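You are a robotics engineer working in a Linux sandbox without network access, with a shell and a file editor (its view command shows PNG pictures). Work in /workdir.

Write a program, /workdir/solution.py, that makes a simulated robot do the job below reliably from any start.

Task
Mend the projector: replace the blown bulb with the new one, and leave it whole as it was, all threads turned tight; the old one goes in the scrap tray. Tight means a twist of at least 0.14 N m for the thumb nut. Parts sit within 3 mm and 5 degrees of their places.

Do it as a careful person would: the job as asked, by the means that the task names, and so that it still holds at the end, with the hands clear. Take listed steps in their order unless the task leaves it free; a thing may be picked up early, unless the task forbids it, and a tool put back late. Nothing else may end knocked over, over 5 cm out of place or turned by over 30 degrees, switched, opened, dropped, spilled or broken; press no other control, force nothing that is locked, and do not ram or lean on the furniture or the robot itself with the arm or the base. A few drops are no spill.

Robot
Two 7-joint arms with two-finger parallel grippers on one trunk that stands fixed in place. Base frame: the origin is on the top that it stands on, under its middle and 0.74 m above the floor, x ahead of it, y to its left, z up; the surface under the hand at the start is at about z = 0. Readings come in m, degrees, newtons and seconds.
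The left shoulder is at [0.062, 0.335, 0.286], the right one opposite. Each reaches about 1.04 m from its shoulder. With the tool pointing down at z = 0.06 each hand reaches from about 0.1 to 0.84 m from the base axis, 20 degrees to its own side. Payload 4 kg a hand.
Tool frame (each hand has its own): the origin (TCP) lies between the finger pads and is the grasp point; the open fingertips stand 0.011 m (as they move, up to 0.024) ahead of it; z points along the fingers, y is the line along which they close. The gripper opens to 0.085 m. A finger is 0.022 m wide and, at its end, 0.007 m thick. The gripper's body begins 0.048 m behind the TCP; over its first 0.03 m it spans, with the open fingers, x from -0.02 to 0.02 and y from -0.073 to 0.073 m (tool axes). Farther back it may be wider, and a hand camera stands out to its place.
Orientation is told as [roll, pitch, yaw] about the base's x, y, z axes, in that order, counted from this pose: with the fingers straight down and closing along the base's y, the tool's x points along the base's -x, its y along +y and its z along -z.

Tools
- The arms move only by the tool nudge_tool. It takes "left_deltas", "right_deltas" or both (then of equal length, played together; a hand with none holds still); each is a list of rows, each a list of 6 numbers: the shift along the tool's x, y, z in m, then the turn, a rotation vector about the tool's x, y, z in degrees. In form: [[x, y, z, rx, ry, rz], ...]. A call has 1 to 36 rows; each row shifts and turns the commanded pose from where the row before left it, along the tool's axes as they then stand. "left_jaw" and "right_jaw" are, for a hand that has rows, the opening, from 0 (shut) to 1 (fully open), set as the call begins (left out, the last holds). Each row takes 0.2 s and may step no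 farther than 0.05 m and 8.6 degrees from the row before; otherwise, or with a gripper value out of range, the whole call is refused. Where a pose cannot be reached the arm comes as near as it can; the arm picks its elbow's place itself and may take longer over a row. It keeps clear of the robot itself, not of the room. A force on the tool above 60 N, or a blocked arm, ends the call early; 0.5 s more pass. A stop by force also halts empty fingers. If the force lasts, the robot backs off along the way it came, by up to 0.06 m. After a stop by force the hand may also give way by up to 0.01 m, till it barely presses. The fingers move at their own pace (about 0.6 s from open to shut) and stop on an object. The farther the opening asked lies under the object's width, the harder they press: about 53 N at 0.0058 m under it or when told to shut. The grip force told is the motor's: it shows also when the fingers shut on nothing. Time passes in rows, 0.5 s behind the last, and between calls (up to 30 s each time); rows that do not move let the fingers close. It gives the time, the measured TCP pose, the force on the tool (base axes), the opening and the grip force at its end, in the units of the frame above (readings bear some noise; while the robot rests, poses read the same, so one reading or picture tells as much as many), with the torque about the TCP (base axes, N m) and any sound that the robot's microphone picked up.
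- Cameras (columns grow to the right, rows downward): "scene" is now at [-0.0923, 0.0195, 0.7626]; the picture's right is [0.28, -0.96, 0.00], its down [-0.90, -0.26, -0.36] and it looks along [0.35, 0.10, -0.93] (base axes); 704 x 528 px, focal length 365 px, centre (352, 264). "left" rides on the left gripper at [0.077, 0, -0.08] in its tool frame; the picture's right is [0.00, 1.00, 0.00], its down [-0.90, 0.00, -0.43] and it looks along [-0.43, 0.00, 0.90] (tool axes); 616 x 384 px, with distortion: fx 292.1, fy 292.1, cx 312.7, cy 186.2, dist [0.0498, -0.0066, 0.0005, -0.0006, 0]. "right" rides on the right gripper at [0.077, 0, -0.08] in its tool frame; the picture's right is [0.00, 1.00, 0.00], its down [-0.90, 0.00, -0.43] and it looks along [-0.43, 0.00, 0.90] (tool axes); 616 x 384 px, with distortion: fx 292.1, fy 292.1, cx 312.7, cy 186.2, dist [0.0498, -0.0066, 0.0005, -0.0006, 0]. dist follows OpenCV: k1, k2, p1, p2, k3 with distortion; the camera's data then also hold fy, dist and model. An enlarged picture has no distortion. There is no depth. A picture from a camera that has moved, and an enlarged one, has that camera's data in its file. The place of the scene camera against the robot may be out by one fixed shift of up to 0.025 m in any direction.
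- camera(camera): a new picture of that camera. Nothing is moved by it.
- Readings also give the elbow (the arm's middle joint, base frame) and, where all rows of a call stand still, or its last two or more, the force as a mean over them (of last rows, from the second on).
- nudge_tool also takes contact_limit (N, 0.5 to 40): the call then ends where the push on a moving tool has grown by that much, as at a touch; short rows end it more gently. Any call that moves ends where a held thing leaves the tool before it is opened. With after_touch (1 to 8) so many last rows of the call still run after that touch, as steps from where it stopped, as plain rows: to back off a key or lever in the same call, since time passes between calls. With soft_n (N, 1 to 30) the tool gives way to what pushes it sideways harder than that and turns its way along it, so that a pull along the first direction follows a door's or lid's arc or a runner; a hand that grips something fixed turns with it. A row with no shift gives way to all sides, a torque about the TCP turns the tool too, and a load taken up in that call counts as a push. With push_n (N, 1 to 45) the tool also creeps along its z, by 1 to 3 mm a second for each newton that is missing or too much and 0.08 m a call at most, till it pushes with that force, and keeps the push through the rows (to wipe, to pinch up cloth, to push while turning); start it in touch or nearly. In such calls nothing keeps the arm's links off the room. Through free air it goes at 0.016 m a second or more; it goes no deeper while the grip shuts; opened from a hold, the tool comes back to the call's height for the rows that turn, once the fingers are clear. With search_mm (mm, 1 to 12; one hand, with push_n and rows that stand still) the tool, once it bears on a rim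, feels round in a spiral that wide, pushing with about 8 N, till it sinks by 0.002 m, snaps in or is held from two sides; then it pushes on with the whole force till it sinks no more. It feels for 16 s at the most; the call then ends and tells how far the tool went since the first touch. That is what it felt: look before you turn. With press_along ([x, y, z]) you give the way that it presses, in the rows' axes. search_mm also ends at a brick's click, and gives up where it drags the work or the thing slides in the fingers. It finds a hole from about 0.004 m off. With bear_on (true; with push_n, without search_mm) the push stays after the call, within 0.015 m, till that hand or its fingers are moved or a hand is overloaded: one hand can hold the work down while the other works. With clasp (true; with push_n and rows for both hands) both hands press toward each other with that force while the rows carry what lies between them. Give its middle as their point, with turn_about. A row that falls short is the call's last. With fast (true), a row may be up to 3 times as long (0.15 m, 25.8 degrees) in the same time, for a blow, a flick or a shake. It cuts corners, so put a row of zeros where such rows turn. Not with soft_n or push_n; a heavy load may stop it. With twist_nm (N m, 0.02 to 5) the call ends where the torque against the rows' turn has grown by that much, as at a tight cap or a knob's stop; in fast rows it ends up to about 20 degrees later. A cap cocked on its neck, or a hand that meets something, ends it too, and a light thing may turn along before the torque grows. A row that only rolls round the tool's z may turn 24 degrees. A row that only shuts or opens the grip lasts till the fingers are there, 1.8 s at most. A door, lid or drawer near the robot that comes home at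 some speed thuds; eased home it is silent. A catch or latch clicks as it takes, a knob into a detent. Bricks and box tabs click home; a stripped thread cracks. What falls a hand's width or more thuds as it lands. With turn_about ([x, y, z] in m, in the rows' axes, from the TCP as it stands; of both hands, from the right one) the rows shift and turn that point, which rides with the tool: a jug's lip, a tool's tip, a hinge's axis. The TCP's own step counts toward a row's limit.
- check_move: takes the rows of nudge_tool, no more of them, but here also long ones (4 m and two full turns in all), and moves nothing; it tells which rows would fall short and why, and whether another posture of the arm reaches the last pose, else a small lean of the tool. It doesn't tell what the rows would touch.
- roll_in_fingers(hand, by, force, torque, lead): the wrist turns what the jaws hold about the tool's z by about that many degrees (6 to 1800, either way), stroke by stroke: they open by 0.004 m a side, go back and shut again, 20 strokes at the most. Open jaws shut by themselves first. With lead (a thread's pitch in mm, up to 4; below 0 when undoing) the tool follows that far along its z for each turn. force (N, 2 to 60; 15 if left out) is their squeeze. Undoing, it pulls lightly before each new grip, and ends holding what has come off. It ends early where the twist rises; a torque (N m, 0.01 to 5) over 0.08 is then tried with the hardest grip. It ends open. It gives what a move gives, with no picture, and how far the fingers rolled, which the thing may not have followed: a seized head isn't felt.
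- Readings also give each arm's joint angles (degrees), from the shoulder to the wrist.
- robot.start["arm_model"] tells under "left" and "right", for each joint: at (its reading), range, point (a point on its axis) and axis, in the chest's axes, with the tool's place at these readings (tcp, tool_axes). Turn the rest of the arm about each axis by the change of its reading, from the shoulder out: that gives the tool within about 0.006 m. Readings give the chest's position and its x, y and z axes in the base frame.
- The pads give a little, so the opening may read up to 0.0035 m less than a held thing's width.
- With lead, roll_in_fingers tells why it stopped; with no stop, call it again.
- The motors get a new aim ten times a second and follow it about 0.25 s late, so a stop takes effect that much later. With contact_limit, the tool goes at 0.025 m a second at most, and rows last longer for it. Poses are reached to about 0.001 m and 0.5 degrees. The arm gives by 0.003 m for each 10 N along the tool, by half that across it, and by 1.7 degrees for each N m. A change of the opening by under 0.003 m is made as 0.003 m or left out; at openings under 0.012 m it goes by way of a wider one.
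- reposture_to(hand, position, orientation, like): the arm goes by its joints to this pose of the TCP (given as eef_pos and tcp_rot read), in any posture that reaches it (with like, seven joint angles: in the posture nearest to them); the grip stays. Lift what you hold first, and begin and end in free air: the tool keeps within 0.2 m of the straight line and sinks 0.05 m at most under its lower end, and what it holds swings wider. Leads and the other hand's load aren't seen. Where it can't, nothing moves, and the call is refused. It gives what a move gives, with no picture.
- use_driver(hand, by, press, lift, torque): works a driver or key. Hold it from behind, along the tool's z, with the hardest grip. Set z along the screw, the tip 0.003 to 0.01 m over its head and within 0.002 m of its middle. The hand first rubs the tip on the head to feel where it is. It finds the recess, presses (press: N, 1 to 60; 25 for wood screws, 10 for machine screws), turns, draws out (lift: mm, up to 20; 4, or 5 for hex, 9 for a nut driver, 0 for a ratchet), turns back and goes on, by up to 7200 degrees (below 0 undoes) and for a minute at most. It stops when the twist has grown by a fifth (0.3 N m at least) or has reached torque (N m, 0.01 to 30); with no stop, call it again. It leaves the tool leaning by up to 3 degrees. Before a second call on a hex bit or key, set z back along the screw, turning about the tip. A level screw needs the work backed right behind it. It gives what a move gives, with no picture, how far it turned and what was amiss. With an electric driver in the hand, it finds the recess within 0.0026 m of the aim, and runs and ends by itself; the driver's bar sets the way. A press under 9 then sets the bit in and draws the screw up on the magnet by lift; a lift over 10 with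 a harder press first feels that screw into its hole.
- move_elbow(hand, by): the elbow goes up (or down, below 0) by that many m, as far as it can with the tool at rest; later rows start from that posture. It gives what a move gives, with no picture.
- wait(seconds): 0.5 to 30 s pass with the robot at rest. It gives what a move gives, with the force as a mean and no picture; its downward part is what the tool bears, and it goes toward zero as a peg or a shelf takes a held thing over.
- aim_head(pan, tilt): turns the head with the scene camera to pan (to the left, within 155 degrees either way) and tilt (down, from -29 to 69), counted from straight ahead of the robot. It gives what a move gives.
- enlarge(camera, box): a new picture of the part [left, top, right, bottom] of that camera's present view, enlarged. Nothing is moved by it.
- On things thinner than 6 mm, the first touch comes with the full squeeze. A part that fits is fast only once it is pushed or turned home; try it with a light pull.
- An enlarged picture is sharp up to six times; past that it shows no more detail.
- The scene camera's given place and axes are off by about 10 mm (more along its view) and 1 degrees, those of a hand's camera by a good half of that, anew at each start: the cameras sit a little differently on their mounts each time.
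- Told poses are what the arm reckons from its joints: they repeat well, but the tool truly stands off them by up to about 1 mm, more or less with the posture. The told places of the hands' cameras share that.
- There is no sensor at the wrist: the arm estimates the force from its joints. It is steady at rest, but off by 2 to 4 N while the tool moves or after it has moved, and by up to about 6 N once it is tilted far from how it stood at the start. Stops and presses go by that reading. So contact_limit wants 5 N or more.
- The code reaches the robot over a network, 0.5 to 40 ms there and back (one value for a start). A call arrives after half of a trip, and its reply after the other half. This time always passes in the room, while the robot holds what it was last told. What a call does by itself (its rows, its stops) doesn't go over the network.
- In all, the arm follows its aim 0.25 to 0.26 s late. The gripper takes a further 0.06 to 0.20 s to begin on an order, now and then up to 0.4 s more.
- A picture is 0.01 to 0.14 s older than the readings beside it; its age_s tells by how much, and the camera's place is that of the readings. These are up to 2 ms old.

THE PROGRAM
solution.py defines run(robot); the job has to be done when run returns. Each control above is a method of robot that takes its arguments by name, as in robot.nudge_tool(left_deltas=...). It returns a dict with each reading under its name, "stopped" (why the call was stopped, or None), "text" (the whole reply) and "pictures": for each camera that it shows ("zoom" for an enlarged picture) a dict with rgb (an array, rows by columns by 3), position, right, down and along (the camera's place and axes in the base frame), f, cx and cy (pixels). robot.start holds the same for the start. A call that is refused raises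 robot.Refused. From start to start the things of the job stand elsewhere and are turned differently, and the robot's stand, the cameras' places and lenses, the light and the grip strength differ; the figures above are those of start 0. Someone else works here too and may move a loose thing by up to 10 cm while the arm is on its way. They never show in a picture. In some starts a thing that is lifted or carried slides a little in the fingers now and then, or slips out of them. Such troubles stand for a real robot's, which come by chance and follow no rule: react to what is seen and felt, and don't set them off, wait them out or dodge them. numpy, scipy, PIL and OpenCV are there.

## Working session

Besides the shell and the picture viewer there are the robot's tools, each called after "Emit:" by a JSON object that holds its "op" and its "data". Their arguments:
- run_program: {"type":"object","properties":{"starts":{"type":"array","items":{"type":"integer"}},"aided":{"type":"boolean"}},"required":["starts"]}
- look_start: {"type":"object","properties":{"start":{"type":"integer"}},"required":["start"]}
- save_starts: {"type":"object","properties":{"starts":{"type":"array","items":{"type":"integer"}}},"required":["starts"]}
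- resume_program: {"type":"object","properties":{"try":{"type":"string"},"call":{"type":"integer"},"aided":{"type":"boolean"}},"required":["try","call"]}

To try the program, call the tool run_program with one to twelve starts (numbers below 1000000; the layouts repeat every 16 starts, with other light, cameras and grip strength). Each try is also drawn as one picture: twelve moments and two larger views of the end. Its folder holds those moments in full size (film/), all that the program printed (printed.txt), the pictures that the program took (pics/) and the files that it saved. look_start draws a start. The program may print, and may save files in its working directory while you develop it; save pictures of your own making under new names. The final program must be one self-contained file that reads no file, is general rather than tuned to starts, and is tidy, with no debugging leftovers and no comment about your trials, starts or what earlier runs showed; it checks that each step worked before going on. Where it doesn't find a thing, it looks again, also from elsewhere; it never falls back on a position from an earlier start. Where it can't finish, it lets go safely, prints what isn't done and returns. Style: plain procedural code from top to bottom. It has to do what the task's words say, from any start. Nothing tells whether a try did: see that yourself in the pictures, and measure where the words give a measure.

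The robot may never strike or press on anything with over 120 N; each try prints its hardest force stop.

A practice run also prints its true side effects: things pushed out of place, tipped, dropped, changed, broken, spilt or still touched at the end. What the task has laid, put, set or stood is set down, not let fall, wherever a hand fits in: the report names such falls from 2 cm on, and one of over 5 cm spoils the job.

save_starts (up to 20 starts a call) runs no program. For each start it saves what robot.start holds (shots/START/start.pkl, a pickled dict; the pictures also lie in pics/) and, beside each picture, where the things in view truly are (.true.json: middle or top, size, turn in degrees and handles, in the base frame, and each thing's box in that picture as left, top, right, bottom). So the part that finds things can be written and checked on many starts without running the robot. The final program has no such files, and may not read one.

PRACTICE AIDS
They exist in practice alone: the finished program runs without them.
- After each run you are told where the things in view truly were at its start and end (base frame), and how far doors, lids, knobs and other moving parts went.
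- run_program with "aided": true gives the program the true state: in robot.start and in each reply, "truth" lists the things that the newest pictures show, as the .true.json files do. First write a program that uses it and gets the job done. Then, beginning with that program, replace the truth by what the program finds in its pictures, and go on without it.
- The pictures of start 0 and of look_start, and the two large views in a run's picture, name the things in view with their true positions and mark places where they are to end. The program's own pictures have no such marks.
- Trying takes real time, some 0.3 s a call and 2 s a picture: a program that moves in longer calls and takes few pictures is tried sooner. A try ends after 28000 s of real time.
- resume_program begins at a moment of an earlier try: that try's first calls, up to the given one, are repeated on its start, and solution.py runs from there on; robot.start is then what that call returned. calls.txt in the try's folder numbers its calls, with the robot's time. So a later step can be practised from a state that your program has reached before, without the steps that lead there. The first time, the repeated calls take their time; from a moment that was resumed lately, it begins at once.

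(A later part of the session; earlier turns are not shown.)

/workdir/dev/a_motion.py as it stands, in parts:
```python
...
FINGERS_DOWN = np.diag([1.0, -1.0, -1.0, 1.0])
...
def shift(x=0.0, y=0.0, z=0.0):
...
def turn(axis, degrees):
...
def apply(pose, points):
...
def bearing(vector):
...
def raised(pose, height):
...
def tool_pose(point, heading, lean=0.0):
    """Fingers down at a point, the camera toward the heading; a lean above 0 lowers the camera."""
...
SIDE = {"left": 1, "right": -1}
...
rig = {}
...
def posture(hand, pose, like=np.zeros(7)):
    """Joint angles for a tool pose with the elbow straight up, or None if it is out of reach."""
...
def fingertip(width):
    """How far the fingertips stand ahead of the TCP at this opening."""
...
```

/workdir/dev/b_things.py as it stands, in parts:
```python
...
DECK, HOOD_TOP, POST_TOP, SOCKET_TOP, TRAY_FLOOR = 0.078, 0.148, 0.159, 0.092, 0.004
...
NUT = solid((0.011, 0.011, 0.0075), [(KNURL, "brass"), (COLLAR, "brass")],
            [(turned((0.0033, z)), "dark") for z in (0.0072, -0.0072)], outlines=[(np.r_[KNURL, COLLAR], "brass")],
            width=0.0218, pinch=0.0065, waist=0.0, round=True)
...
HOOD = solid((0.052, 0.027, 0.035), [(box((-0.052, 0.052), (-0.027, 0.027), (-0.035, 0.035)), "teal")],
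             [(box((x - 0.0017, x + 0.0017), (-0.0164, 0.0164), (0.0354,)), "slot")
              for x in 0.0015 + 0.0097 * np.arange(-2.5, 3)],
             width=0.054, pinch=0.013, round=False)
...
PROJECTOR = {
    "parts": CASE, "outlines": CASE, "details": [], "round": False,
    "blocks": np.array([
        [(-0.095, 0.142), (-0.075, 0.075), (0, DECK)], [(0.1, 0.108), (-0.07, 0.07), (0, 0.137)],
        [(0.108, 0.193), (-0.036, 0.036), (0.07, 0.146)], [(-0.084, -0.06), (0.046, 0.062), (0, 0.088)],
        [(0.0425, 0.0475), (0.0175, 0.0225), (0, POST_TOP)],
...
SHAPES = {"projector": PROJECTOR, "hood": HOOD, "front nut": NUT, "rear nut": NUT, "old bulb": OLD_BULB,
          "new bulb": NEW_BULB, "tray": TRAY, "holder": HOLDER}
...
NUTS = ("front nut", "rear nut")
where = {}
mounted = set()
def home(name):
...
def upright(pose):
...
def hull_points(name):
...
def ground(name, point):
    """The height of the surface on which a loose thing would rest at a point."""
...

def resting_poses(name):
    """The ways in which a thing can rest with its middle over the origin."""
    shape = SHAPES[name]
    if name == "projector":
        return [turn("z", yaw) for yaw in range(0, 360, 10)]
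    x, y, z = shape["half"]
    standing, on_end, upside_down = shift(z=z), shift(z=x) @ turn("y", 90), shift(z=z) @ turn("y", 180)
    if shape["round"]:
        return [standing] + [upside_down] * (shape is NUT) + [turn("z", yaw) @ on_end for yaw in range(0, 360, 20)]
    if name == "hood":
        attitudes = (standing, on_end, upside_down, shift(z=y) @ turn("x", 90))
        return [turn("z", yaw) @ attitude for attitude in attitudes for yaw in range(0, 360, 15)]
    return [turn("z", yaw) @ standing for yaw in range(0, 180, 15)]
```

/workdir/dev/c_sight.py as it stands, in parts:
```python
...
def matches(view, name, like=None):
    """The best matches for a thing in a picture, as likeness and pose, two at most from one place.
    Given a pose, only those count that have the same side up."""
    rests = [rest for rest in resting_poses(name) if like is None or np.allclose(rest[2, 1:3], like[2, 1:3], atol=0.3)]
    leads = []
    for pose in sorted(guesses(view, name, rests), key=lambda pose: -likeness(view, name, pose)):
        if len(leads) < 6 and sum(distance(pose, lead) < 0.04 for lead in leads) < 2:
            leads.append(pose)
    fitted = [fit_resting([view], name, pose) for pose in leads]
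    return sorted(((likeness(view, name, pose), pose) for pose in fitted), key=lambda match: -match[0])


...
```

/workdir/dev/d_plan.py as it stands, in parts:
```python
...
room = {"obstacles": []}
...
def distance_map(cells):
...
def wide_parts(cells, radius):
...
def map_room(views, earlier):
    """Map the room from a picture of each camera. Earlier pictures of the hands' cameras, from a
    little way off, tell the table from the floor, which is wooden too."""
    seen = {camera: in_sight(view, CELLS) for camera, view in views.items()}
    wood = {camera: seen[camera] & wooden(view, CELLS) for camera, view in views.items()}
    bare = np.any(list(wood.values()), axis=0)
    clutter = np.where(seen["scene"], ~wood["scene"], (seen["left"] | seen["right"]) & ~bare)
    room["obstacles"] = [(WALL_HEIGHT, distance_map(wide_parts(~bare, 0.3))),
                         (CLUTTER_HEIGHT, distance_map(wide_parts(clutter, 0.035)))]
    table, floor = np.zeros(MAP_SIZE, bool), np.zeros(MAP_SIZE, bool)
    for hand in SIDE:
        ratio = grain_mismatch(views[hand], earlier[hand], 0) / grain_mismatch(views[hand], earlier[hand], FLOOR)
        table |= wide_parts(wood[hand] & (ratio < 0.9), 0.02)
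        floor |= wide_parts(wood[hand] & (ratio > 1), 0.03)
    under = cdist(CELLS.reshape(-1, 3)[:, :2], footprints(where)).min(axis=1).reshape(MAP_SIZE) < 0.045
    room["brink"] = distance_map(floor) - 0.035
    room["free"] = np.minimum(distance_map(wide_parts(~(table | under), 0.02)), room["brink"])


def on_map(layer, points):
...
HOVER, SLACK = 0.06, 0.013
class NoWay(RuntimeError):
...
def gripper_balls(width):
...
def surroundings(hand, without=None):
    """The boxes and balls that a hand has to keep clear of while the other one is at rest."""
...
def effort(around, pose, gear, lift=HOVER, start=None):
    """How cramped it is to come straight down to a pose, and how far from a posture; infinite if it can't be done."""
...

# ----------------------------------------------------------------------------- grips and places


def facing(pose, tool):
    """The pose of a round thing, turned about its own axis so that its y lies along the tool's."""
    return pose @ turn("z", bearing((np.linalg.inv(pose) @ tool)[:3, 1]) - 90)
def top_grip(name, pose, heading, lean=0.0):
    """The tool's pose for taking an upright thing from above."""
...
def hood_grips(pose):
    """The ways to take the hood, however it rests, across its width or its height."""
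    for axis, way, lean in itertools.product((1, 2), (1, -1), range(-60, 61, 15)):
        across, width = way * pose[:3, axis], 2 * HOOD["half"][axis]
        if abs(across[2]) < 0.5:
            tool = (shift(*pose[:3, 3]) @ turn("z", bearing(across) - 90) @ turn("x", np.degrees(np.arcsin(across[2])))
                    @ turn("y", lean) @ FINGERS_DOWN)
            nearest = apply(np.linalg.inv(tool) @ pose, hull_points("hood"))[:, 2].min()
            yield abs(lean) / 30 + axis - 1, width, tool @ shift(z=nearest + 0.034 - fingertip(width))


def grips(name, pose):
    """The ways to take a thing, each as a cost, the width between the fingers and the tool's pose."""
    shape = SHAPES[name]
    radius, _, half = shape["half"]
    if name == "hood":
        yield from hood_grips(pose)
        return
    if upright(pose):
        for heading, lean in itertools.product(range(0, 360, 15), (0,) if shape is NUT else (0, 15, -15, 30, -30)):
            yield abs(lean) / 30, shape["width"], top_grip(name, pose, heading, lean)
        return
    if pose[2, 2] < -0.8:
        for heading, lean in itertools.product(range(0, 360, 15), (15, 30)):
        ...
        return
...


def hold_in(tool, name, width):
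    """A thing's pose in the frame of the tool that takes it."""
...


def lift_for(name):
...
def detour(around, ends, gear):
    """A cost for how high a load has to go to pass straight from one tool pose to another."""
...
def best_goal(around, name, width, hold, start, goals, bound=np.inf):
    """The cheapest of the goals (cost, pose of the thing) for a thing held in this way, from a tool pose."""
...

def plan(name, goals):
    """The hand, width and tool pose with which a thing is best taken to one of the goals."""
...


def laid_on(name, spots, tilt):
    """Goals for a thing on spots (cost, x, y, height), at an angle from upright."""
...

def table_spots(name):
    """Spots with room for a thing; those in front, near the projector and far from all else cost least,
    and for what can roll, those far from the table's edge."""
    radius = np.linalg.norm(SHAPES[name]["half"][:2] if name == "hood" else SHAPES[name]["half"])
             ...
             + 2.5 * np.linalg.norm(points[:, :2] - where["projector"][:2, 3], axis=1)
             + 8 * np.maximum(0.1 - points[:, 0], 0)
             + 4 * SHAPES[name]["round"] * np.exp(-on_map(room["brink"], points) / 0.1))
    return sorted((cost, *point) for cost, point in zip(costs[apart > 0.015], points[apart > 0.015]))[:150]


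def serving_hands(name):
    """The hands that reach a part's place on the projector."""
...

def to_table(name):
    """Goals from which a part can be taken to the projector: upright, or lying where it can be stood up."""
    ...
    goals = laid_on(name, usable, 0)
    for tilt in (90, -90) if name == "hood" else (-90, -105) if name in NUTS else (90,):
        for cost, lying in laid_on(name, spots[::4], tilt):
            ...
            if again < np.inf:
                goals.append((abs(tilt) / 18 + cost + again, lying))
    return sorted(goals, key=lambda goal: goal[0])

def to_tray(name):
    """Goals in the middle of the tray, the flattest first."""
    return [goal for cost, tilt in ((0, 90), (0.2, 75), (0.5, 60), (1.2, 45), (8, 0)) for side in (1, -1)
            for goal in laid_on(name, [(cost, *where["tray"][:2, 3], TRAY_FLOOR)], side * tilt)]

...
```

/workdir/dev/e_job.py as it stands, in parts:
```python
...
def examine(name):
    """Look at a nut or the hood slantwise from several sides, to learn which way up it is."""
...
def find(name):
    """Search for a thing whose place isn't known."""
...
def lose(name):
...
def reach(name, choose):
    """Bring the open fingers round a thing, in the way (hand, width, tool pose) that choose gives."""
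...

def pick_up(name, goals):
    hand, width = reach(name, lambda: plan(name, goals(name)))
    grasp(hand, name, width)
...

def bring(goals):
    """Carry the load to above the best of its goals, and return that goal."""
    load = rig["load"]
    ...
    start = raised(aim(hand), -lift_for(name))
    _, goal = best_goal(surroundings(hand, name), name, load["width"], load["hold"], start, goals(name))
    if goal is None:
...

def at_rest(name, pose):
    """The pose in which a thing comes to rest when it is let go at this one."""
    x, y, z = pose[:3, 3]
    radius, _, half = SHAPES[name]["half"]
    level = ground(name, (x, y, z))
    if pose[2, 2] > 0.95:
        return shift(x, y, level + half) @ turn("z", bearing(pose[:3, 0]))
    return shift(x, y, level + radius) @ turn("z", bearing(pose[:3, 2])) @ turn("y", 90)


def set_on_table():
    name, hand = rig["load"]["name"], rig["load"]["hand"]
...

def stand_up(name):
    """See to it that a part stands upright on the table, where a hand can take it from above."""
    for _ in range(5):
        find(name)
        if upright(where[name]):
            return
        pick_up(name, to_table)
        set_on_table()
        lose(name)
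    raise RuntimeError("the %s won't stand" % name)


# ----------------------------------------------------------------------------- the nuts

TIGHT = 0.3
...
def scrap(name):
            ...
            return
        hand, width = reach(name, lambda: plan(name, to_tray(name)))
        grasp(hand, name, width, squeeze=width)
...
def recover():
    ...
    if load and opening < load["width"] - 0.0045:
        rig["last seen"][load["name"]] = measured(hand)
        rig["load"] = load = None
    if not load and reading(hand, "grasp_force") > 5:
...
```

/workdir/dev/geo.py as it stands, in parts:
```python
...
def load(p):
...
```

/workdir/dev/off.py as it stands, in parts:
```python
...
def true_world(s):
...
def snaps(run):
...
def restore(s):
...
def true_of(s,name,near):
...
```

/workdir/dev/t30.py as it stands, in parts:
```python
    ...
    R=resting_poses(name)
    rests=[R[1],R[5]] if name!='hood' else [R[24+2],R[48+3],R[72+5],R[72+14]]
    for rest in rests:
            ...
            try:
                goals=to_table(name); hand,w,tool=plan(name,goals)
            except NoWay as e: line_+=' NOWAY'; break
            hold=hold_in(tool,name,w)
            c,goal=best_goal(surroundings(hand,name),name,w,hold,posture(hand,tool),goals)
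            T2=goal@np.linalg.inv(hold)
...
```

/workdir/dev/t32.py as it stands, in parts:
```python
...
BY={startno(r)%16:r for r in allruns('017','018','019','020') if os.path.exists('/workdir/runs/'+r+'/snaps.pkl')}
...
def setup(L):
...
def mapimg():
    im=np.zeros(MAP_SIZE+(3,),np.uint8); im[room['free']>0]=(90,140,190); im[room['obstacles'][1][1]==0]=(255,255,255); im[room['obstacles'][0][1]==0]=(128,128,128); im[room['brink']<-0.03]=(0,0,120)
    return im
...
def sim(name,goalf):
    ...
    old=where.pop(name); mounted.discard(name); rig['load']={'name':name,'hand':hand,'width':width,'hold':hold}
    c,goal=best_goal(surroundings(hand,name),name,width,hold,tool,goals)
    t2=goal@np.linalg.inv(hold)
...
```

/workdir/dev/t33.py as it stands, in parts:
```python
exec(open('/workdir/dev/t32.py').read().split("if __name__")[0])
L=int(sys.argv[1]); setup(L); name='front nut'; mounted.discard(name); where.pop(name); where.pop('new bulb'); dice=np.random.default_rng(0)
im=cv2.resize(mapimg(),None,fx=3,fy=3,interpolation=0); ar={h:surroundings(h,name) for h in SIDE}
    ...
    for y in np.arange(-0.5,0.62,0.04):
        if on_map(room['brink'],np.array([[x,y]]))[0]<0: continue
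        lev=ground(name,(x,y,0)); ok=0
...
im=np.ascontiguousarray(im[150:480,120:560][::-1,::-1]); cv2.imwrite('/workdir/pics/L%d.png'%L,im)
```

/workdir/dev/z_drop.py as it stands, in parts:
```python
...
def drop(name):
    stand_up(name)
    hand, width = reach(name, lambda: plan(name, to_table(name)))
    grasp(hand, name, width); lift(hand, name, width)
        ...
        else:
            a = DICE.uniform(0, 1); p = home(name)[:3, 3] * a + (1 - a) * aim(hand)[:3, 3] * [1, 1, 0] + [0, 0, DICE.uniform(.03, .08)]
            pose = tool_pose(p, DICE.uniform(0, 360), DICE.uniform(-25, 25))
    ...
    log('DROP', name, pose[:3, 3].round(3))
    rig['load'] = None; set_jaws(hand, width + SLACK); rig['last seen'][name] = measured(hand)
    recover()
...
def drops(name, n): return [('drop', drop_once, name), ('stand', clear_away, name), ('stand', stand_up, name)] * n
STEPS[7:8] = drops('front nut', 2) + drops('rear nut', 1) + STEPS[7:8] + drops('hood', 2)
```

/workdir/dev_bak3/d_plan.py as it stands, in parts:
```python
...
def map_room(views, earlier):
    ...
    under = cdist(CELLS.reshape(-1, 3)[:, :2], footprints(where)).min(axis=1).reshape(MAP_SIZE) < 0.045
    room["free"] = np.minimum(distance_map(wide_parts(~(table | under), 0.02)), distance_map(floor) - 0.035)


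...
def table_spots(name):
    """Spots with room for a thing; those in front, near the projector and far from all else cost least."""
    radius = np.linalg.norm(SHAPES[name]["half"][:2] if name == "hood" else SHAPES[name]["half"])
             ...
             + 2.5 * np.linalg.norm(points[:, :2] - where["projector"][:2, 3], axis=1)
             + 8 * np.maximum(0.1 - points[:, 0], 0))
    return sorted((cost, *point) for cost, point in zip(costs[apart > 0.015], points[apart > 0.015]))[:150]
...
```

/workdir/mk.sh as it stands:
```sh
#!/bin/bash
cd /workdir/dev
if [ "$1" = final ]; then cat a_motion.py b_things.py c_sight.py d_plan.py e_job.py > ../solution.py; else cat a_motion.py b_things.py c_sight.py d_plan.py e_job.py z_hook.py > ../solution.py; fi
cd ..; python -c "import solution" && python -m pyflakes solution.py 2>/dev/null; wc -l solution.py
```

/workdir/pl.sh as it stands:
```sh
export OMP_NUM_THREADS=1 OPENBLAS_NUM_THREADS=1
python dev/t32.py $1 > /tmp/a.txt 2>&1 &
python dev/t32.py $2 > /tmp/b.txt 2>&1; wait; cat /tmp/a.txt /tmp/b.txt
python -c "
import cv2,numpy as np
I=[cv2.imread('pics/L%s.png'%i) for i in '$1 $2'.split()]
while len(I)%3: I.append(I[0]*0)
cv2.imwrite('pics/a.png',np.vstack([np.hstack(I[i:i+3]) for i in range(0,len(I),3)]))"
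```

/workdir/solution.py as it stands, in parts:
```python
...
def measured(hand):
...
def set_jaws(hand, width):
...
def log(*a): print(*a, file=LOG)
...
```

View /workdir/pics/a.png

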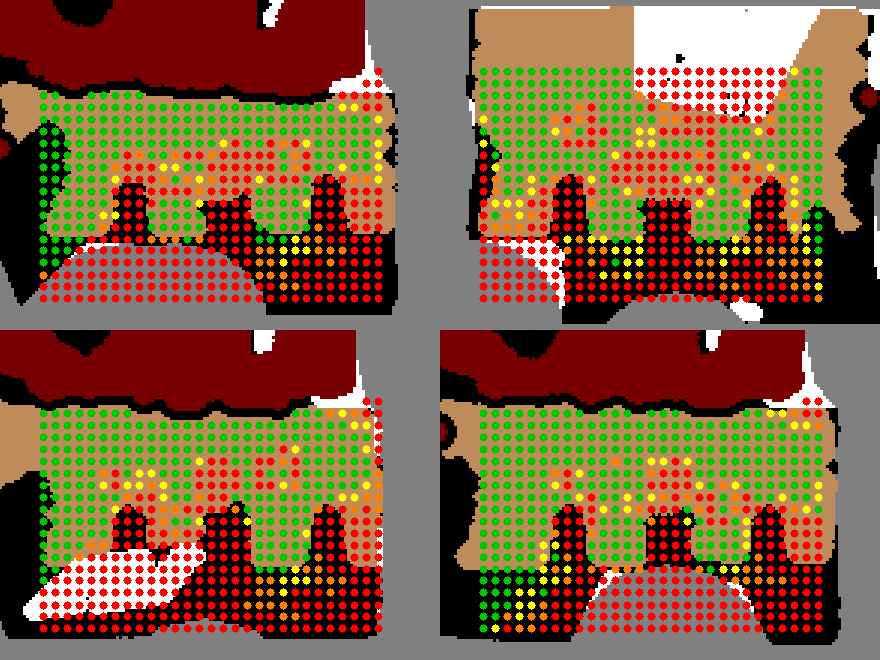

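```bash
cd /workdir && python - <<'E'
s=open('dev/d_plan.py').read()
s=s.replace("""             + 8 * np.maximum(0.1 - points[:, 0], 0)
             + 4 * SHAPES[name]["round"] * np.exp(-on_map(room["brink"], points) / 0.1))""","""             + 8 * np.maximum(0.1 - points[:, 0], 0))""")
s=s.replace('''those in front, near the projector and far from all else cost least,
    and for what can roll, those far from the table's edge."""''','''those in front, near the projector and far from all else cost least."""''')
s=s.replace("""    room["brink"] = distance_map(floor) - 0.035
    room["free"] = np.minimum(distance_map(wide_parts(~(table | under), 0.02)), room["brink"])
""","""    room["free"] = np.minimum(distance_map(wide_parts(~(table | under), 0.02)), distance_map(floor) - 0.035)
""")
old=s[s.index("def to_table("):s.index("    for tilt in (90, -90)")]
new='''def easiest(around, point, gear):
    """The effort and the tool pose of the easiest way to a point with the fingers straight down."""
    poses = [tool_pose(point, heading) for heading in range(0, 360, 45)]
    return min(((effort(around, pose, gear), pose) for pose in poses), key=lambda option: option[0])


def to_table(name):
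    """Goals from which a part can be taken to the projector: upright, or lying where it can be stood up."""
    shape, spots, usable = SHAPES[name], table_spots(name), []
    around, gear = {hand: surroundings(hand, name) for hand in SIDE}, gripper_balls(shape["width"] + SLACK)
    above = {hand: easiest(around[hand], np.r_[home(name)[:2, 3], 0.19], gear)[1] for hand in serving_hands(name)}
    for cost, x, y, level in spots:
        grip, again = top_grip(name, shift(x, y, shape["half"][2]), 0), [np.inf]
        for hand in above:
            cramped, tool = easiest(around[hand], grip[:3, 3], gear)
            if cramped < np.inf:
                again.append(cramped / 2 + detour(around[hand], (tool, above[hand]), gear))
        if min(again) < np.inf:
            usable.append((cost + min(again), x, y, level))
    goals = laid_on(name, usable, 0)
'''
s=s.replace(old,new)
s=s.replace("goals.append((abs(tilt) / 18 + cost + again, lying))","goals.append((abs(tilt) / 15 + cost + again, lying))")
open('dev/d_plan.py','w').write(s)
s=open('dev/t32.py').read()
s=s.replace("; im[room['brink']<-0.03]=(0,0,120)","; im[room['free']<-0.03]=(0,0,120)").replace("room['brink']","room['free']")
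open('dev/t32.py','w').write(s)
E
sed -i "s/room\['brink'\]/room['free']/" dev/t33.py
time bash pl.sh "0 3 15" "4 8 6"
```

```text
0 nb.l z25 L48 b5 | nb.r z13 L28 b7 | fn.l z26 L41 b6 | rn.l z26 L32 b6 | h.r z34 L69 b10 | ob.r z29 L49 b7 | nb.r z47 L120 b0 | h.r z35 L70 b11 | fn.l z30 L36 b8 | rn.l z24 L29 b6
3 nb.l z11 L16 b8 | nb.l z39 L104 b8 | fn.l z33 L42 b10 | rn.r z24 L49 b12 | h.l z37 L78 b11 | ob.r z26 L45 b12 | nb.r z30 L39 b12 | h.l z35 L78 b10 | fn.l z30 L36 b10 | rn.r z24 L61 b14
15 nb.l z9 L17 b7 | nb.l z14 L21 b9 | fn.r z31 L42 b9 | rn.r z23 L56 b9 | h.l z37 L59 b11 | ob.r z26 L51 b12 | nb.l z27 L46 b5 | h.l z37 L57 b9 | fn.l z26 L35 b9 | rn.l z27 L28 b9
nut z mean 0.27 max 0.33 L mean 0.41 brink mean 0.09 min 0.06 time 31.1
ulb z mean 0.25 max 0.47 L mean 0.49 brink mean 0.08 min 0.00 time 20.9
ood z mean 0.36 max 0.37 L mean 0.69 brink mean 0.10 min 0.09 time 45.0
4 nb.l z29 L65 b6 | nb.r z12 L7 b8 | fn.r z23 L52 b10 | rn.r z23 L25 b10 | h.l z34 L59 b10 | ob.l z25 L63 b12 | nb.l z26 L36 b7 | h.l z35 L54 b9 | fn.r z23 L51 b10 | rn.l z26 L29 b10
8 nb.l z16 L29 b2 | fn.r z28 L34 b4 | rn.r z25 L31 b6 | h.r z31 L71 b2 | ob.r z30 L77 b2 | nb.r z29 L48 b5 | h.r z29 L66 b4 | fn.r z26 L31 b4 | rn.r z23 L44 b2
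6 new bulb FAIL | new bulb FAIL | new bulb FAIL | fn.r z26 L62 b10 | rn.l z23 L24 b12 | h.r z29 L54 b10 | ob.r z31 L51 b12 | new bulb FAIL | h.r z27 L54 b10 | fn.r z23 L52 b10 | rn.l z23 L24 b12
nut z mean 0.25 max 0.28 L mean 0.38 brink mean 0.08 min 0.02 time 10.5
ulb z mean 0.25 max 0.31 L mean 0.47 brink mean 0.07 min 0.02 time 17.6
ood z mean 0.31 max 0.35 L mean 0.60 brink mean 0.07 min 0.02 time 50.8
real	7m31.686s
user	12m26.797s
sys	0m3.055s
```

```bash
cd /workdir && cat > /tmp/t.py <<'E'
exec(open('/workdir/dev/t32.py').read().split("if __name__")[0])
setup(6); print(BY[6],{k:v[:3,3].round(3).tolist() for k,v in where.items()}, true_world(6)['new bulb'][:3,3])
E
python /tmp/t.py; sed -n '/STEP stand_up/,/grasp/p' runs/019_start70/log.txt | grep -v travel | head -14 | cut -c1-150
```

```text
019_start70 {'projector': [0.15, -0.034, -0.0], 'tray': [0.302, 0.291, 0.014], 'holder': [0.134, -0.243, 0.009], 'new bulb': [0.265, -0.107, 0.012], 'front nut': [0.13, 0.011, 0.155], 'old bulb': [0.15, -0.042, 0.108], 'rear nut': [0.17, -0.079, 0.155], 'hood': [0.15, -0.034, 0.113]} [ 0.273  -0.112   0.0125]
=== STEP stand_up new bulb
!!! TROUBLE no hand has room to move the new bulb
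 102.4 stand_up>find>viewpoints>look_down_on>set_jaws l [267.6, -109.0, 249.5] [-0.1, 0.0, 0.0] F[-2, -1, 1] M-0.07 w85.2 g0 q[65, 27, 1, 83, -1, 71, 
   pic 35 camera left stand_up>find>viewpoints>look_down_on>look
      seek new bulb left [ 0.273 -0.111  0.013]
      TRUE seek new bulb true-mine mm [-0.2 -1.3  0.5] yaw 177.0 tilt 90 mine yaw 177 tilt 90
 110.0 stand_up>pick_up>reach>set_jaws l [280.1, -114.3, 90.7] [10.1, -0.1, -3.3] F[-1, -2, 0] M-0.07 w38.0 g0 q[68, 44, 4, 83, 2, 62, 116]  
   pic 36 camera left stand_up>pick_up>reach>look
      sight new bulb moved [ 0.  -0.8 -1.4  0.2  0.  -0. ] like 0.89
      TRUE sight new bulb true-mine mm [ 1.2 -0.6  0.5] yaw 177.0 tilt 90 mine yaw 177 tilt 90
 111.0 stand_up>pick_up>reach>true_up l [278.7, -115.5, 90.9] [10.1, -0.1, -3.3] F[0, -1, 0] M0.06 w38.0 g0 q[69, 44, 4, 83, 2, 62, 116]  
 113.9 stand_up>pick_up>reach>feel_down l [278.4, -115.2, 30.9] [10.1, -0.1, -3.3] F[0, -3, 2] M0.08 w38.0 g0 q[68, 50, 3, 85, 3, 54, 115]  
 115.0 stand_up>pick_up>grasp>set_jaws l [278.3, -115.1, 30.8] [10.1, -0.1, -3.3] F[-1, -3, 3] M0.08 w24.4 g28 q[68, 50, 3, 85, 3, 54, 115]  
```

```bash
cd /workdir && cat > dev/t34.py <<'E'
exec(open('/workdir/dev/t32.py').read().split("if __name__")[0])
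L=int(sys.argv[1]); name=sys.argv[2]; setup(L); mounted.discard(name); where.pop(name); where.pop('new bulb',None); dice=np.random.default_rng(0)
if name=='new bulb':
    for n in ('hood',)+NUTS+('old bulb',): mounted.discard(n); where.pop(n)
ar={h:surroundings(h,name) for h in SIDE}; shape=SHAPES[name]; radius,_,half=shape['half']
def fam(pose,turns,rolls,slides):
    for t,roll,slide,lean in itertools.product(turns,rolls,slides,range(-60,61,15)):
        width=2*half if t%180==90 else shape['width']+(0.003 if t%180 else 0)
        tool=shift(*pose[:3,3])@turn('z',bearing(pose[:3,2])+t)@shift(slide)@turn('x',roll)@turn('y',lean)@FINGERS_DOWN
        corner=0.011*abs(tool[2,0])+((width+SLACK)/2+0.007)*abs(tool[2,1]); past=(radius-0.003-corner)/-tool[2,2]
        if past>-0.002: yield 0,width,tool@shift(z=past-fingertip(width))
def ok(G): return any(effort(ar[h],t,gripper_balls(w+SLACK))<np.inf for c,w,t in G for h in SIDE)
def clear(pose):
    a=ar['left']; P=apply(pose,hull_points(name)); loc=P@a['frames'][:,:3].T+a['frames'][:,3]
    return np.sqrt((np.maximum(np.abs(loc)-a['halves'],0).reshape(len(P),-1,3)**2).sum(2)).min()
res={}
for zone in ('wall','deck'):
  R=[]
  while len(R)<25:
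    p=apply(where['projector'],[dice.uniform(-.12,.15),dice.uniform(-.11,.11),0]); lev=ground(name,p)
    if lev!=(0 if zone=='wall' else DECK): continue
    pose=shift(p[0],p[1],lev+radius+.0003)@turn('z',dice.uniform(0,360))@turn('y',90)
    c=clear(raised(pose,0.004))
    if c<0.0005 or (zone=='wall' and c>0.008): continue
    sl=(0,.007,-.007) if name in NUTS else (0,.008,-.008,.02,-.02)
    r=[ok(grips(name,pose))]
    r.append(r[-1] or ok(fam(pose,(0,90,180,270),(0,),sl)))
    r.append(r[-1] or ok(fam(pose,(0,90,180,270),(10,-10,20,-20),sl)))
    r.append(r[-1] or ok(fam(pose,range(0,360,15) if name in NUTS else (15,-15,30,-30,165,195,150,210),(0,),sl)))
    R.append(r)
  print(L,name,zone,np.mean(R,0))
E
export OMP_NUM_THREADS=1; (for L in 1 3; do python dev/t34.py $L "front nut"; done) & (for L in 1 3; do python dev/t34.py $L "new bulb"; done); wait
```

```text
1 new bulb wall [0.56 0.68 0.76 0.76]
1 new bulb deck [0.8  0.88 1.   1.  ]
1 front nut wall [0.28 0.6  0.64 0.72]
1 front nut deck [0.68 0.84 0.92 0.96]
3 new bulb wall [0.2  0.6  0.84 0.96]
3 new bulb deck [0.72 0.8  0.92 0.92]
3 front nut wall [0.24 0.36 0.44 0.52]
3 front nut deck [0.76 0.8  0.92 0.96]
```

```bash
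cd /workdir && python - <<'E'
s=open('dev/b_things.py').read()
old=s[s.index("def resting_poses("):]
new='''def grounded(name, attitude):
    """A thing turned in this way, with its middle over the origin and its lowest point on the table."""
    return shift(z=-apply(attitude, hull_points(name))[:, 2].min()) @ attitude


def resting_poses(name):
    """The ways in which a thing can rest over the origin."""
    shape = SHAPES[name]
    if shape["round"]:
        steep, slant = ((0, 180), (45, 90)) if shape is NUT else ((0,), (90,))
        attitudes = ([turn("y", tilt) for tilt in steep]
                     + [turn("z", yaw) @ turn("y", tilt) for tilt in slant for yaw in range(0, 360, 20)])
    elif shape is HOOD:
        attitudes = [turn("z", yaw) @ turn(axis, tilt) for yaw in range(0, 360, 15)
                     for axis, tilt in (("y", 0), ("y", 90), ("y", 180), ("x", 90))]
    else:
        attitudes = [turn("z", yaw) for yaw in (range(0, 360, 10) if shape is PROJECTOR else range(0, 180, 15))]
    return [grounded(name, attitude) for attitude in attitudes]


'''
s=s.replace(old,new)
open('dev/b_things.py','w').write(s)

s=open('dev/c_sight.py').read()
s=s.replace("like[2, 1:3], atol=0.3)]","like[2, 1:3], atol=0.25)]")
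s=s.replace("""    rests = [rest for rest in resting_poses(name) if like is None or np.allclose(rest[2, 1:3], like[2, 1:3], atol=0.25)]
""","""    rests = [rest for rest in resting_poses(name)
             if like is None or np.allclose(rest[2, 1:3], like[2, 1:3], atol=0.25)]
""")
s=s.rstrip('\n')+'\n\n\n'
open('dev/c_sight.py','w').write(s)

s=open('dev/d_plan.py').read()
old=s[s.index("def grips("):s.index("def hold_in(")]
new='''def low_grips(name, pose, turns, leans, rolls=(0,), slides=(0,)):
    """Ways to take a round thing with the fingertips close over what it rests on.
    Turns count from a grip across its axis; slides move the fingers sideways off its middle."""
    shape, level = SHAPES[name], apply(pose, hull_points(name))[:, 2].min()
    half, steepness = shape["half"][2], abs(pose[2, 2])
    for turned_by, lean, roll, slide in itertools.product(turns, leans, rolls, slides):
        way = np.cos(np.radians(turned_by))
        endways = abs(way) < 0.3 and steepness < 0.5
        width, along = 2 * half if endways else shape["width"], 0
        if not endways and steepness < 0.8:
            along = max(shape["waist"] - 0.011 * way * np.sin(np.radians(lean)), 0.0115 - half)
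        tool = (shift(*apply(pose, [0, 0, along])) @ turn("z", bearing(pose[:3, 2]) + turned_by) @ shift(slide)
                @ turn("x", roll) @ turn("y", lean) @ FINGERS_DOWN)
        corner = 0.011 * abs(tool[2, 0]) + ((width + SLACK) / 2 + 0.007) * abs(tool[2, 1])
        past = min((tool[2, 3] - level - 0.003 - corner) / -tool[2, 2], 0.012)
        askew = 4 * abs(np.sin(np.radians(2 * turned_by))) * (steepness < 0.8)
        if past > -0.0005:
            yield (abs(lean) / 100 + abs(roll) / 10 + abs(slide) / 0.007 + 1.5 * endways + askew, width,
                   tool @ shift(z=past - fingertip(width)))


def grips(name, pose):
    """The sure ways to take a thing, each as a cost, the width between the fingers and the tool's pose."""
    shape = SHAPES[name]
    if name == "hood":
        yield from hood_grips(pose)
    elif upright(pose):
        for heading, lean in itertools.product(range(0, 360, 15), (0,) if shape is NUT else (0, 15, -15, 30, -30)):
            yield abs(lean) / 30, shape["width"], top_grip(name, pose, heading, lean)
    elif pose[2, 2] < -0.8:
        yield from low_grips(name, pose, range(0, 360, 15), (15, 25))
    else:
        yield from low_grips(name, pose, (0, 180), LEANS, (0, 10, -10))
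        if pose[2, 2] < 0.5:
            yield from low_grips(name, pose, (90, 270), range(-40, 41, 5))


def corner_grips(name, pose):
    """Less sure ways, to get a round thing out from beside something else."""
    if SHAPES[name]["round"]:
        slides, rolls = (0, 0.007, -0.007), (0, 10, -10, 20, -20)
        yield from low_grips(name, pose, range(0, 360, 90), LEANS, rolls, slides)
        if name in NUTS or upright(pose):
            yield from low_grips(name, pose, range(0, 360, 15), LEANS, slides=slides)
        else:
            yield from low_grips(name, pose, (0, 180), LEANS, rolls, (0.016, -0.016))


'''
s=s.replace(old,new)
s=s.replace("itertools.product((1, 2), (1, -1), range(-60, 61, 15))","itertools.product((1, 2), (1, -1), LEANS)")
s=s.replace("""# ----------------------------------------------------------------------------- grips and places

""","""# ----------------------------------------------------------------------------- grips and places

LEANS = range(-60, 61, 15)

""")
old=s[s.index("def plan("):s.index("def table_spots(")]
new='''def roomy_grips(around, name, ways):
    """Of some grips, the cheapest one for each hand and hold that has room, cheapest first."""
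    options = {}
    for hand, (cost, width, tool) in itertools.product(around, ways):
        cost += effort(around[hand], tool, gripper_balls(width + SLACK), lift_for(name))
        cost += 0.2 * (hand != rig["hand"])
        kind = (hand, *hold_in(tool, name, width).round(3).ravel())
        if cost < options.get(kind, (np.inf,))[0]:
            options[kind] = (cost, hand, width, tool)
    return sorted(options.values(), key=lambda option: option[0])


def plan(name, destination):
    """The hand, width and tool pose with which a thing is best taken to one of the goals at a destination."""
    around, goals = {hand: surroundings(hand, name) for hand in SIDE}, destination(name)
    for ways in (grips,) if destination is to_projector else (grips, corner_grips):
        bound, best = np.inf, None
        for cost, hand, width, tool in roomy_grips(around, name, ways(name, where[name]))[:60]:
            rest, goal = best_goal(around[hand], name, width, hold_in(tool, name, width), tool, goals, bound - cost)
            if goal is not None:
                bound, best = cost + rest, (hand, width, tool)
        if best:
            return best
    raise NoWay("no hand has room to move the " + name)


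def laid_on(name, spots, attitude):
    """Goals for a thing, tipped in this way and turned every way, on spots (cost, x, y, height)."""
    poses = [turn("z", yaw) @ grounded(name, attitude) for yaw in range(0, 360, 20)]
    return [(cost, shift(x, y, level) @ pose) for pose in poses for cost, x, y, level in spots]


'''
s=s.replace(old,new)
old=s[s.index("    goals = laid_on(name, usable, 0)"):s.index("def to_tray(")]
new='''    goals = laid_on(name, usable, np.eye(4))
    for tilt in (90, -90, -105) if shape is NUT else (90, -90) if shape is HOOD else (90,):
        for cost, lying in laid_on(name, spots[::4], turn("y", tilt)):
            leaning = [tool_pose(lying[:3, 3] + [0, 0, 0.015], bearing(lying[:3, 2]) + back, lean)
                       for back, lean in ((0, 30), (180, -45))]
            again = min(effort(around[hand], tool, gear) for hand in SIDE for tool in leaning)
            if again < np.inf:
                goals.append((abs(tilt) / 15 + cost + again, lying))
    if not shape["round"] or shape is NUT:
        goals += laid_on(name, [(20 + cost, *spot) for cost, *spot in usable[::4]],
                         turn("y", 180) if shape is NUT else turn("x", 90))
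    return sorted(goals, key=lambda goal: goal[0])


'''
new=new.replace('''    if not shape["round"] or shape is NUT:''','''    if shape in (NUT, HOOD):''').replace("    if shape in (NUT, HOOD):","    if shape is NUT or shape is HOOD:")
s=s.replace(old,new)
s=s.replace("""TRAY_FLOOR)], side * tilt)]""","""TRAY_FLOOR)], turn("y", side * tilt))]""")
open('dev/d_plan.py','w').write(s)

s=open('dev/e_job.py').read()
s=s.replace("""def pick_up(name, goals):
    hand, width = reach(name, lambda: plan(name, goals(name)))""","""def pick_up(name, destination):
    hand, width = reach(name, lambda: plan(name, destination))""")
s=s.replace('''def bring(goals):
    """Carry the load to above the best of its goals, and return that goal."""''','''def bring(destination):
    """Carry the load to above the best of the goals at a destination, and return that goal."""''')
s=s.replace("""load["hold"], start, goals(name))""","""load["hold"], start, destination(name))""")
s=s.replace("plan(name, to_tray(name))","plan(name, to_tray)")
old=s[s.index("def at_rest("):s.index("def set_on_table(")]
new='''def at_rest(name, pose):
    """The pose in which a thing comes to rest when it is let go at this one."""
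    attitude = shift(*-pose[:3, 3]) @ pose
    if SHAPES[name]["round"] and abs(pose[2, 2]) < 0.95:
        attitude = turn("z", bearing(pose[:3, 2])) @ turn("y", 90)
    return shift(*pose[:2, 3], ground(name, pose[:3, 3])) @ grounded(name, attitude)


'''
s=s.replace(old,new)
old=s[s.index("def stand_up("):s.index("# ----------------------------------------------------------------------------- the nuts")]
new='''def stand_up(name):
    """See to it that a part stands upright, where a hand that reaches the projector can take it from above."""
    for _ in range(5):
        find(name)
        around = {hand: surroundings(hand, name) for hand in serving_hands(name)}
        if upright(where[name]) and roomy_grips(around, name, grips(name, where[name])):
            return
        pick_up(name, to_table)
        set_on_table()
        lose(name)
    raise RuntimeError("the %s won't stand" % name)


'''
s=s.replace(old,new)
open('dev/e_job.py','w').write(s)
for f in ('z_drop','t30','t32'):
    s=open('dev/%s.py'%f).read()
    s=s.replace("plan(name, to_table(name))","plan(name, to_table)").replace("plan(name,goals)","plan(name,goalf)" if f=='t32' else "plan(name,to_table)").replace("hold,posture(hand,tool),goals)","hold,tool,goals)")
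    s=s.replace("[R[1],R[5]] if name!='hood' else [R[24+2],R[48+3],R[72+5],R[72+14]]","[R[1],R[5],R[25]] if name!='hood' else [R[9],R[14],R[23],R[59]]")
    open('dev/%s.py'%f,'w').write(s)
E
./mk.sh; export OMP_NUM_THREADS=1; (python dev/t30.py "rear nut" 019_start65 019_start72 > /tmp/a.txt 2>&1 &) ; python dev/t30.py hood 019_start72; sleep 60; cat /tmp/a.txt
```

```text
1919 solution.py
72 z+0.00 x-1.00 y+0.00 -> [r w54 lean 0/0 c9.3 5s] z+0.00 x-1.00 y+0.00 -> [l w54 lean 30/60 c3.5 6s] z+1.00 x+0.00 y+0.00
72 z-1.00 x-0.00 y+0.00 -> [r w54 lean 15/75 c9.9 5s] z+0.00 x-1.00 y+0.00 -> [l w54 lean 15/75 c4.7 7s] z+1.00 x+0.00 y+0.00
72 z+0.00 x+0.00 y+1.00 -> [r w70 lean 30/60 c8.5 6s] z+0.00 x+1.00 y+0.00 -> [l w54 lean 30/60 c4.0 6s] z+1.00 x+0.00 y+0.00
72 z+0.00 x+0.00 y+1.00 -> [r w70 lean 0/0 c23.4 5s] z+0.00 x+0.00 y+1.00 -> [l w70 lean 30/60 c8.7 6s] z+0.00 x-1.00 y+0.00 -> [r w54 lean 30/60 c3.7 5s] z+1.00 x+0.00 y+0.00
65 z-1.00 x-0.00 y+0.00 -> [r w22 lean 25/50 c9.5 8s] z-0.26 x+0.97 y+0.00 -> [l w22 lean 30/60 c3.9 9s] z+1.00 x+0.00 y+0.00
65 z+0.71 x-0.71 y+0.00 -> [r w22 lean 18/31 c2.0 11s] z+1.00 x+0.00 y+0.00
65 z+0.00 x-1.00 y+0.00 -> [r w22 lean 0/0 c7.7 9s] z+0.00 x+1.00 y+0.00 -> [r w22 lean 30/60 c2.8 9s] z+1.00 x+0.00 y+0.00
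72 z-1.00 x-0.00 y+0.00 -> [r w22 lean 25/50 c8.8 10s] z-0.26 x+0.97 y+0.00 -> [l w22 lean 30/60 c3.1 10s] z+1.00 x+0.00 y+0.00
72 z+0.71 x-0.71 y+0.00 -> [r w22 lean 30/15 c2.4 11s] z+1.00 x+0.00 y+0.00
72 z+0.00 x-1.00 y+0.00 -> [r w22 lean 30/60 c3.3 11s] z+1.00 x+0.00 y+0.00
```

```bash
cd /workdir && sed -i 's/for tilt in (90, -90, -105) if shape is NUT else (90, -90) if shape is HOOD else (90,):/for tilt in (90, -90, -105) if shape is NUT else (90, -90):/' dev/d_plan.py && cat > dev/t35.py <<'E'
for f in ('a_motion','b_things','c_sight','d_plan','e_job','off'): exec(open('/workdir/dev/'+f+'.py').read())
def att(p): return 'z%+.2f x%+.2f y%+.2f yaw %.0f' % (p[2, 2], p[2, 0], p[2, 1], bearing(p[:3, 0]) if abs(p[2, 0]) < .7 else bearing(p[:3, 2]))
for run,name in [('020_start%d'%n,'front nut') for n in (90,80,81,87)]+[('019_start72','hood')]:
    S=snaps(run); s=S[-1] if name!='hood' else [s for s in S if s['stack'].startswith('put_on>pick_up>reach') and 'hood' not in s['mounted'] and 'new bulb' in s['mounted']][0]
    v=restore(s); where.pop(name,None); t=time.time(); m=matches(v,name); where[name]=m[0][1]
    travel=lambda *a: None; look=lambda h: v; look_closer=lambda *a: v
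    examine(name); T=true_of(s,name,where[name][:3,3]); print(run,'%.2f'%m[0][0],att(m[0][1]),'->',att(where[name]),'true',T['tilt'],T['yaw'],'%.0fs'%(time.time()-t))
    if name!='hood':
        try: print('   ',[np.round(x,3) if i!=2 else np.degrees(np.arccos(-x[2,2])).round() for i,x in enumerate(plan(name,to_table)) if i],'%.0fs'%(time.time()-t))
        except NoWay as e: print(e)
E
python dev/t35.py
```

```text
020_start90 0.88 z+0.71 x-0.71 y+0.00 yaw 49 -> z+0.71 x-0.71 y+0.00 yaw 61 true 44 -147.0 5s
    [np.float64(0.022), np.float64(31.0)] 17s
020_start80 0.67 z+0.00 x-1.00 y+0.00 yaw 178 -> z+0.00 x-1.00 y+0.00 yaw 178 true 90 42.0 4s
no hand has room to move the front nut
020_start81 0.84 z-1.00 x-0.00 y+0.00 yaw 180 -> z-1.00 x-0.00 y+0.00 yaw 180 true 180 -47.0 6s
    [np.float64(0.022), np.float64(25.0)] 13s
020_start87 0.74 z+0.71 x-0.71 y+0.00 yaw 172 -> z+0.71 x-0.71 y+0.00 yaw 171 true 90 -171.0 4s
    [np.float64(0.022), np.float64(31.0)] 19s
019_start72 0.85 z+1.00 x+0.00 y+0.00 yaw 100 -> z+1.00 x-0.00 y+0.01 yaw -80 true 0 100.0 1s
```

```bash
cd /workdir && python - <<'E'
s=open('dev/z_drop.py').read()
s=s[:s.index("STEPS[7:8]")]+"STEPS[11:11] = drops('front nut', 2) + drops('rear nut', 1)\nSTEPS[8:8] = drops('hood', 2)\n"
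s=s.replace("rig['load'] = None; set_jaws(hand, width + SLACK); rig['last seen'][name] = measured(hand)","rig['last seen'][name] = measured(hand) @ rig['load']['hold']; log('      HELD', att(rig['last seen'][name])); rig['load'] = None; set_jaws(hand, width + SLACK)")
s=s.replace("DICE.uniform(0, 1); p","DICE.uniform(0.3, 1); p")
open('dev/z_drop.py','w').write(s)
s=open('dev/e_job.py').read()
s=s.replace("""rig["last seen"][load["name"]] = measured(hand)
""","""rig["last seen"][load["name"]] = measured(hand) @ load["hold"]
""")
open('dev/e_job.py','w').write(s)
E
./mk.sh && cat dev/z_drop.py >> solution.py && python -c "
import solution as s; print([x[1].__name__ for x in s.STEPS])"
```

```text
1919 solution.py
['survey', 'calibrate', 'calibrate', 'survey', 'stand_up', 'take_nut_off', 'take_nut_off', 'clear_away', 'drop_once', 'clear_away', 'stand_up', 'drop_once', 'clear_away', 'stand_up', 'scrap', 'put_on', 'put_on', 'drop_once', 'clear_away', 'stand_up', 'drop_once', 'clear_away', 'stand_up', 'drop_once', 'clear_away', 'stand_up', 'screw_on', 'screw_on', 'scrap', 'retire']
```

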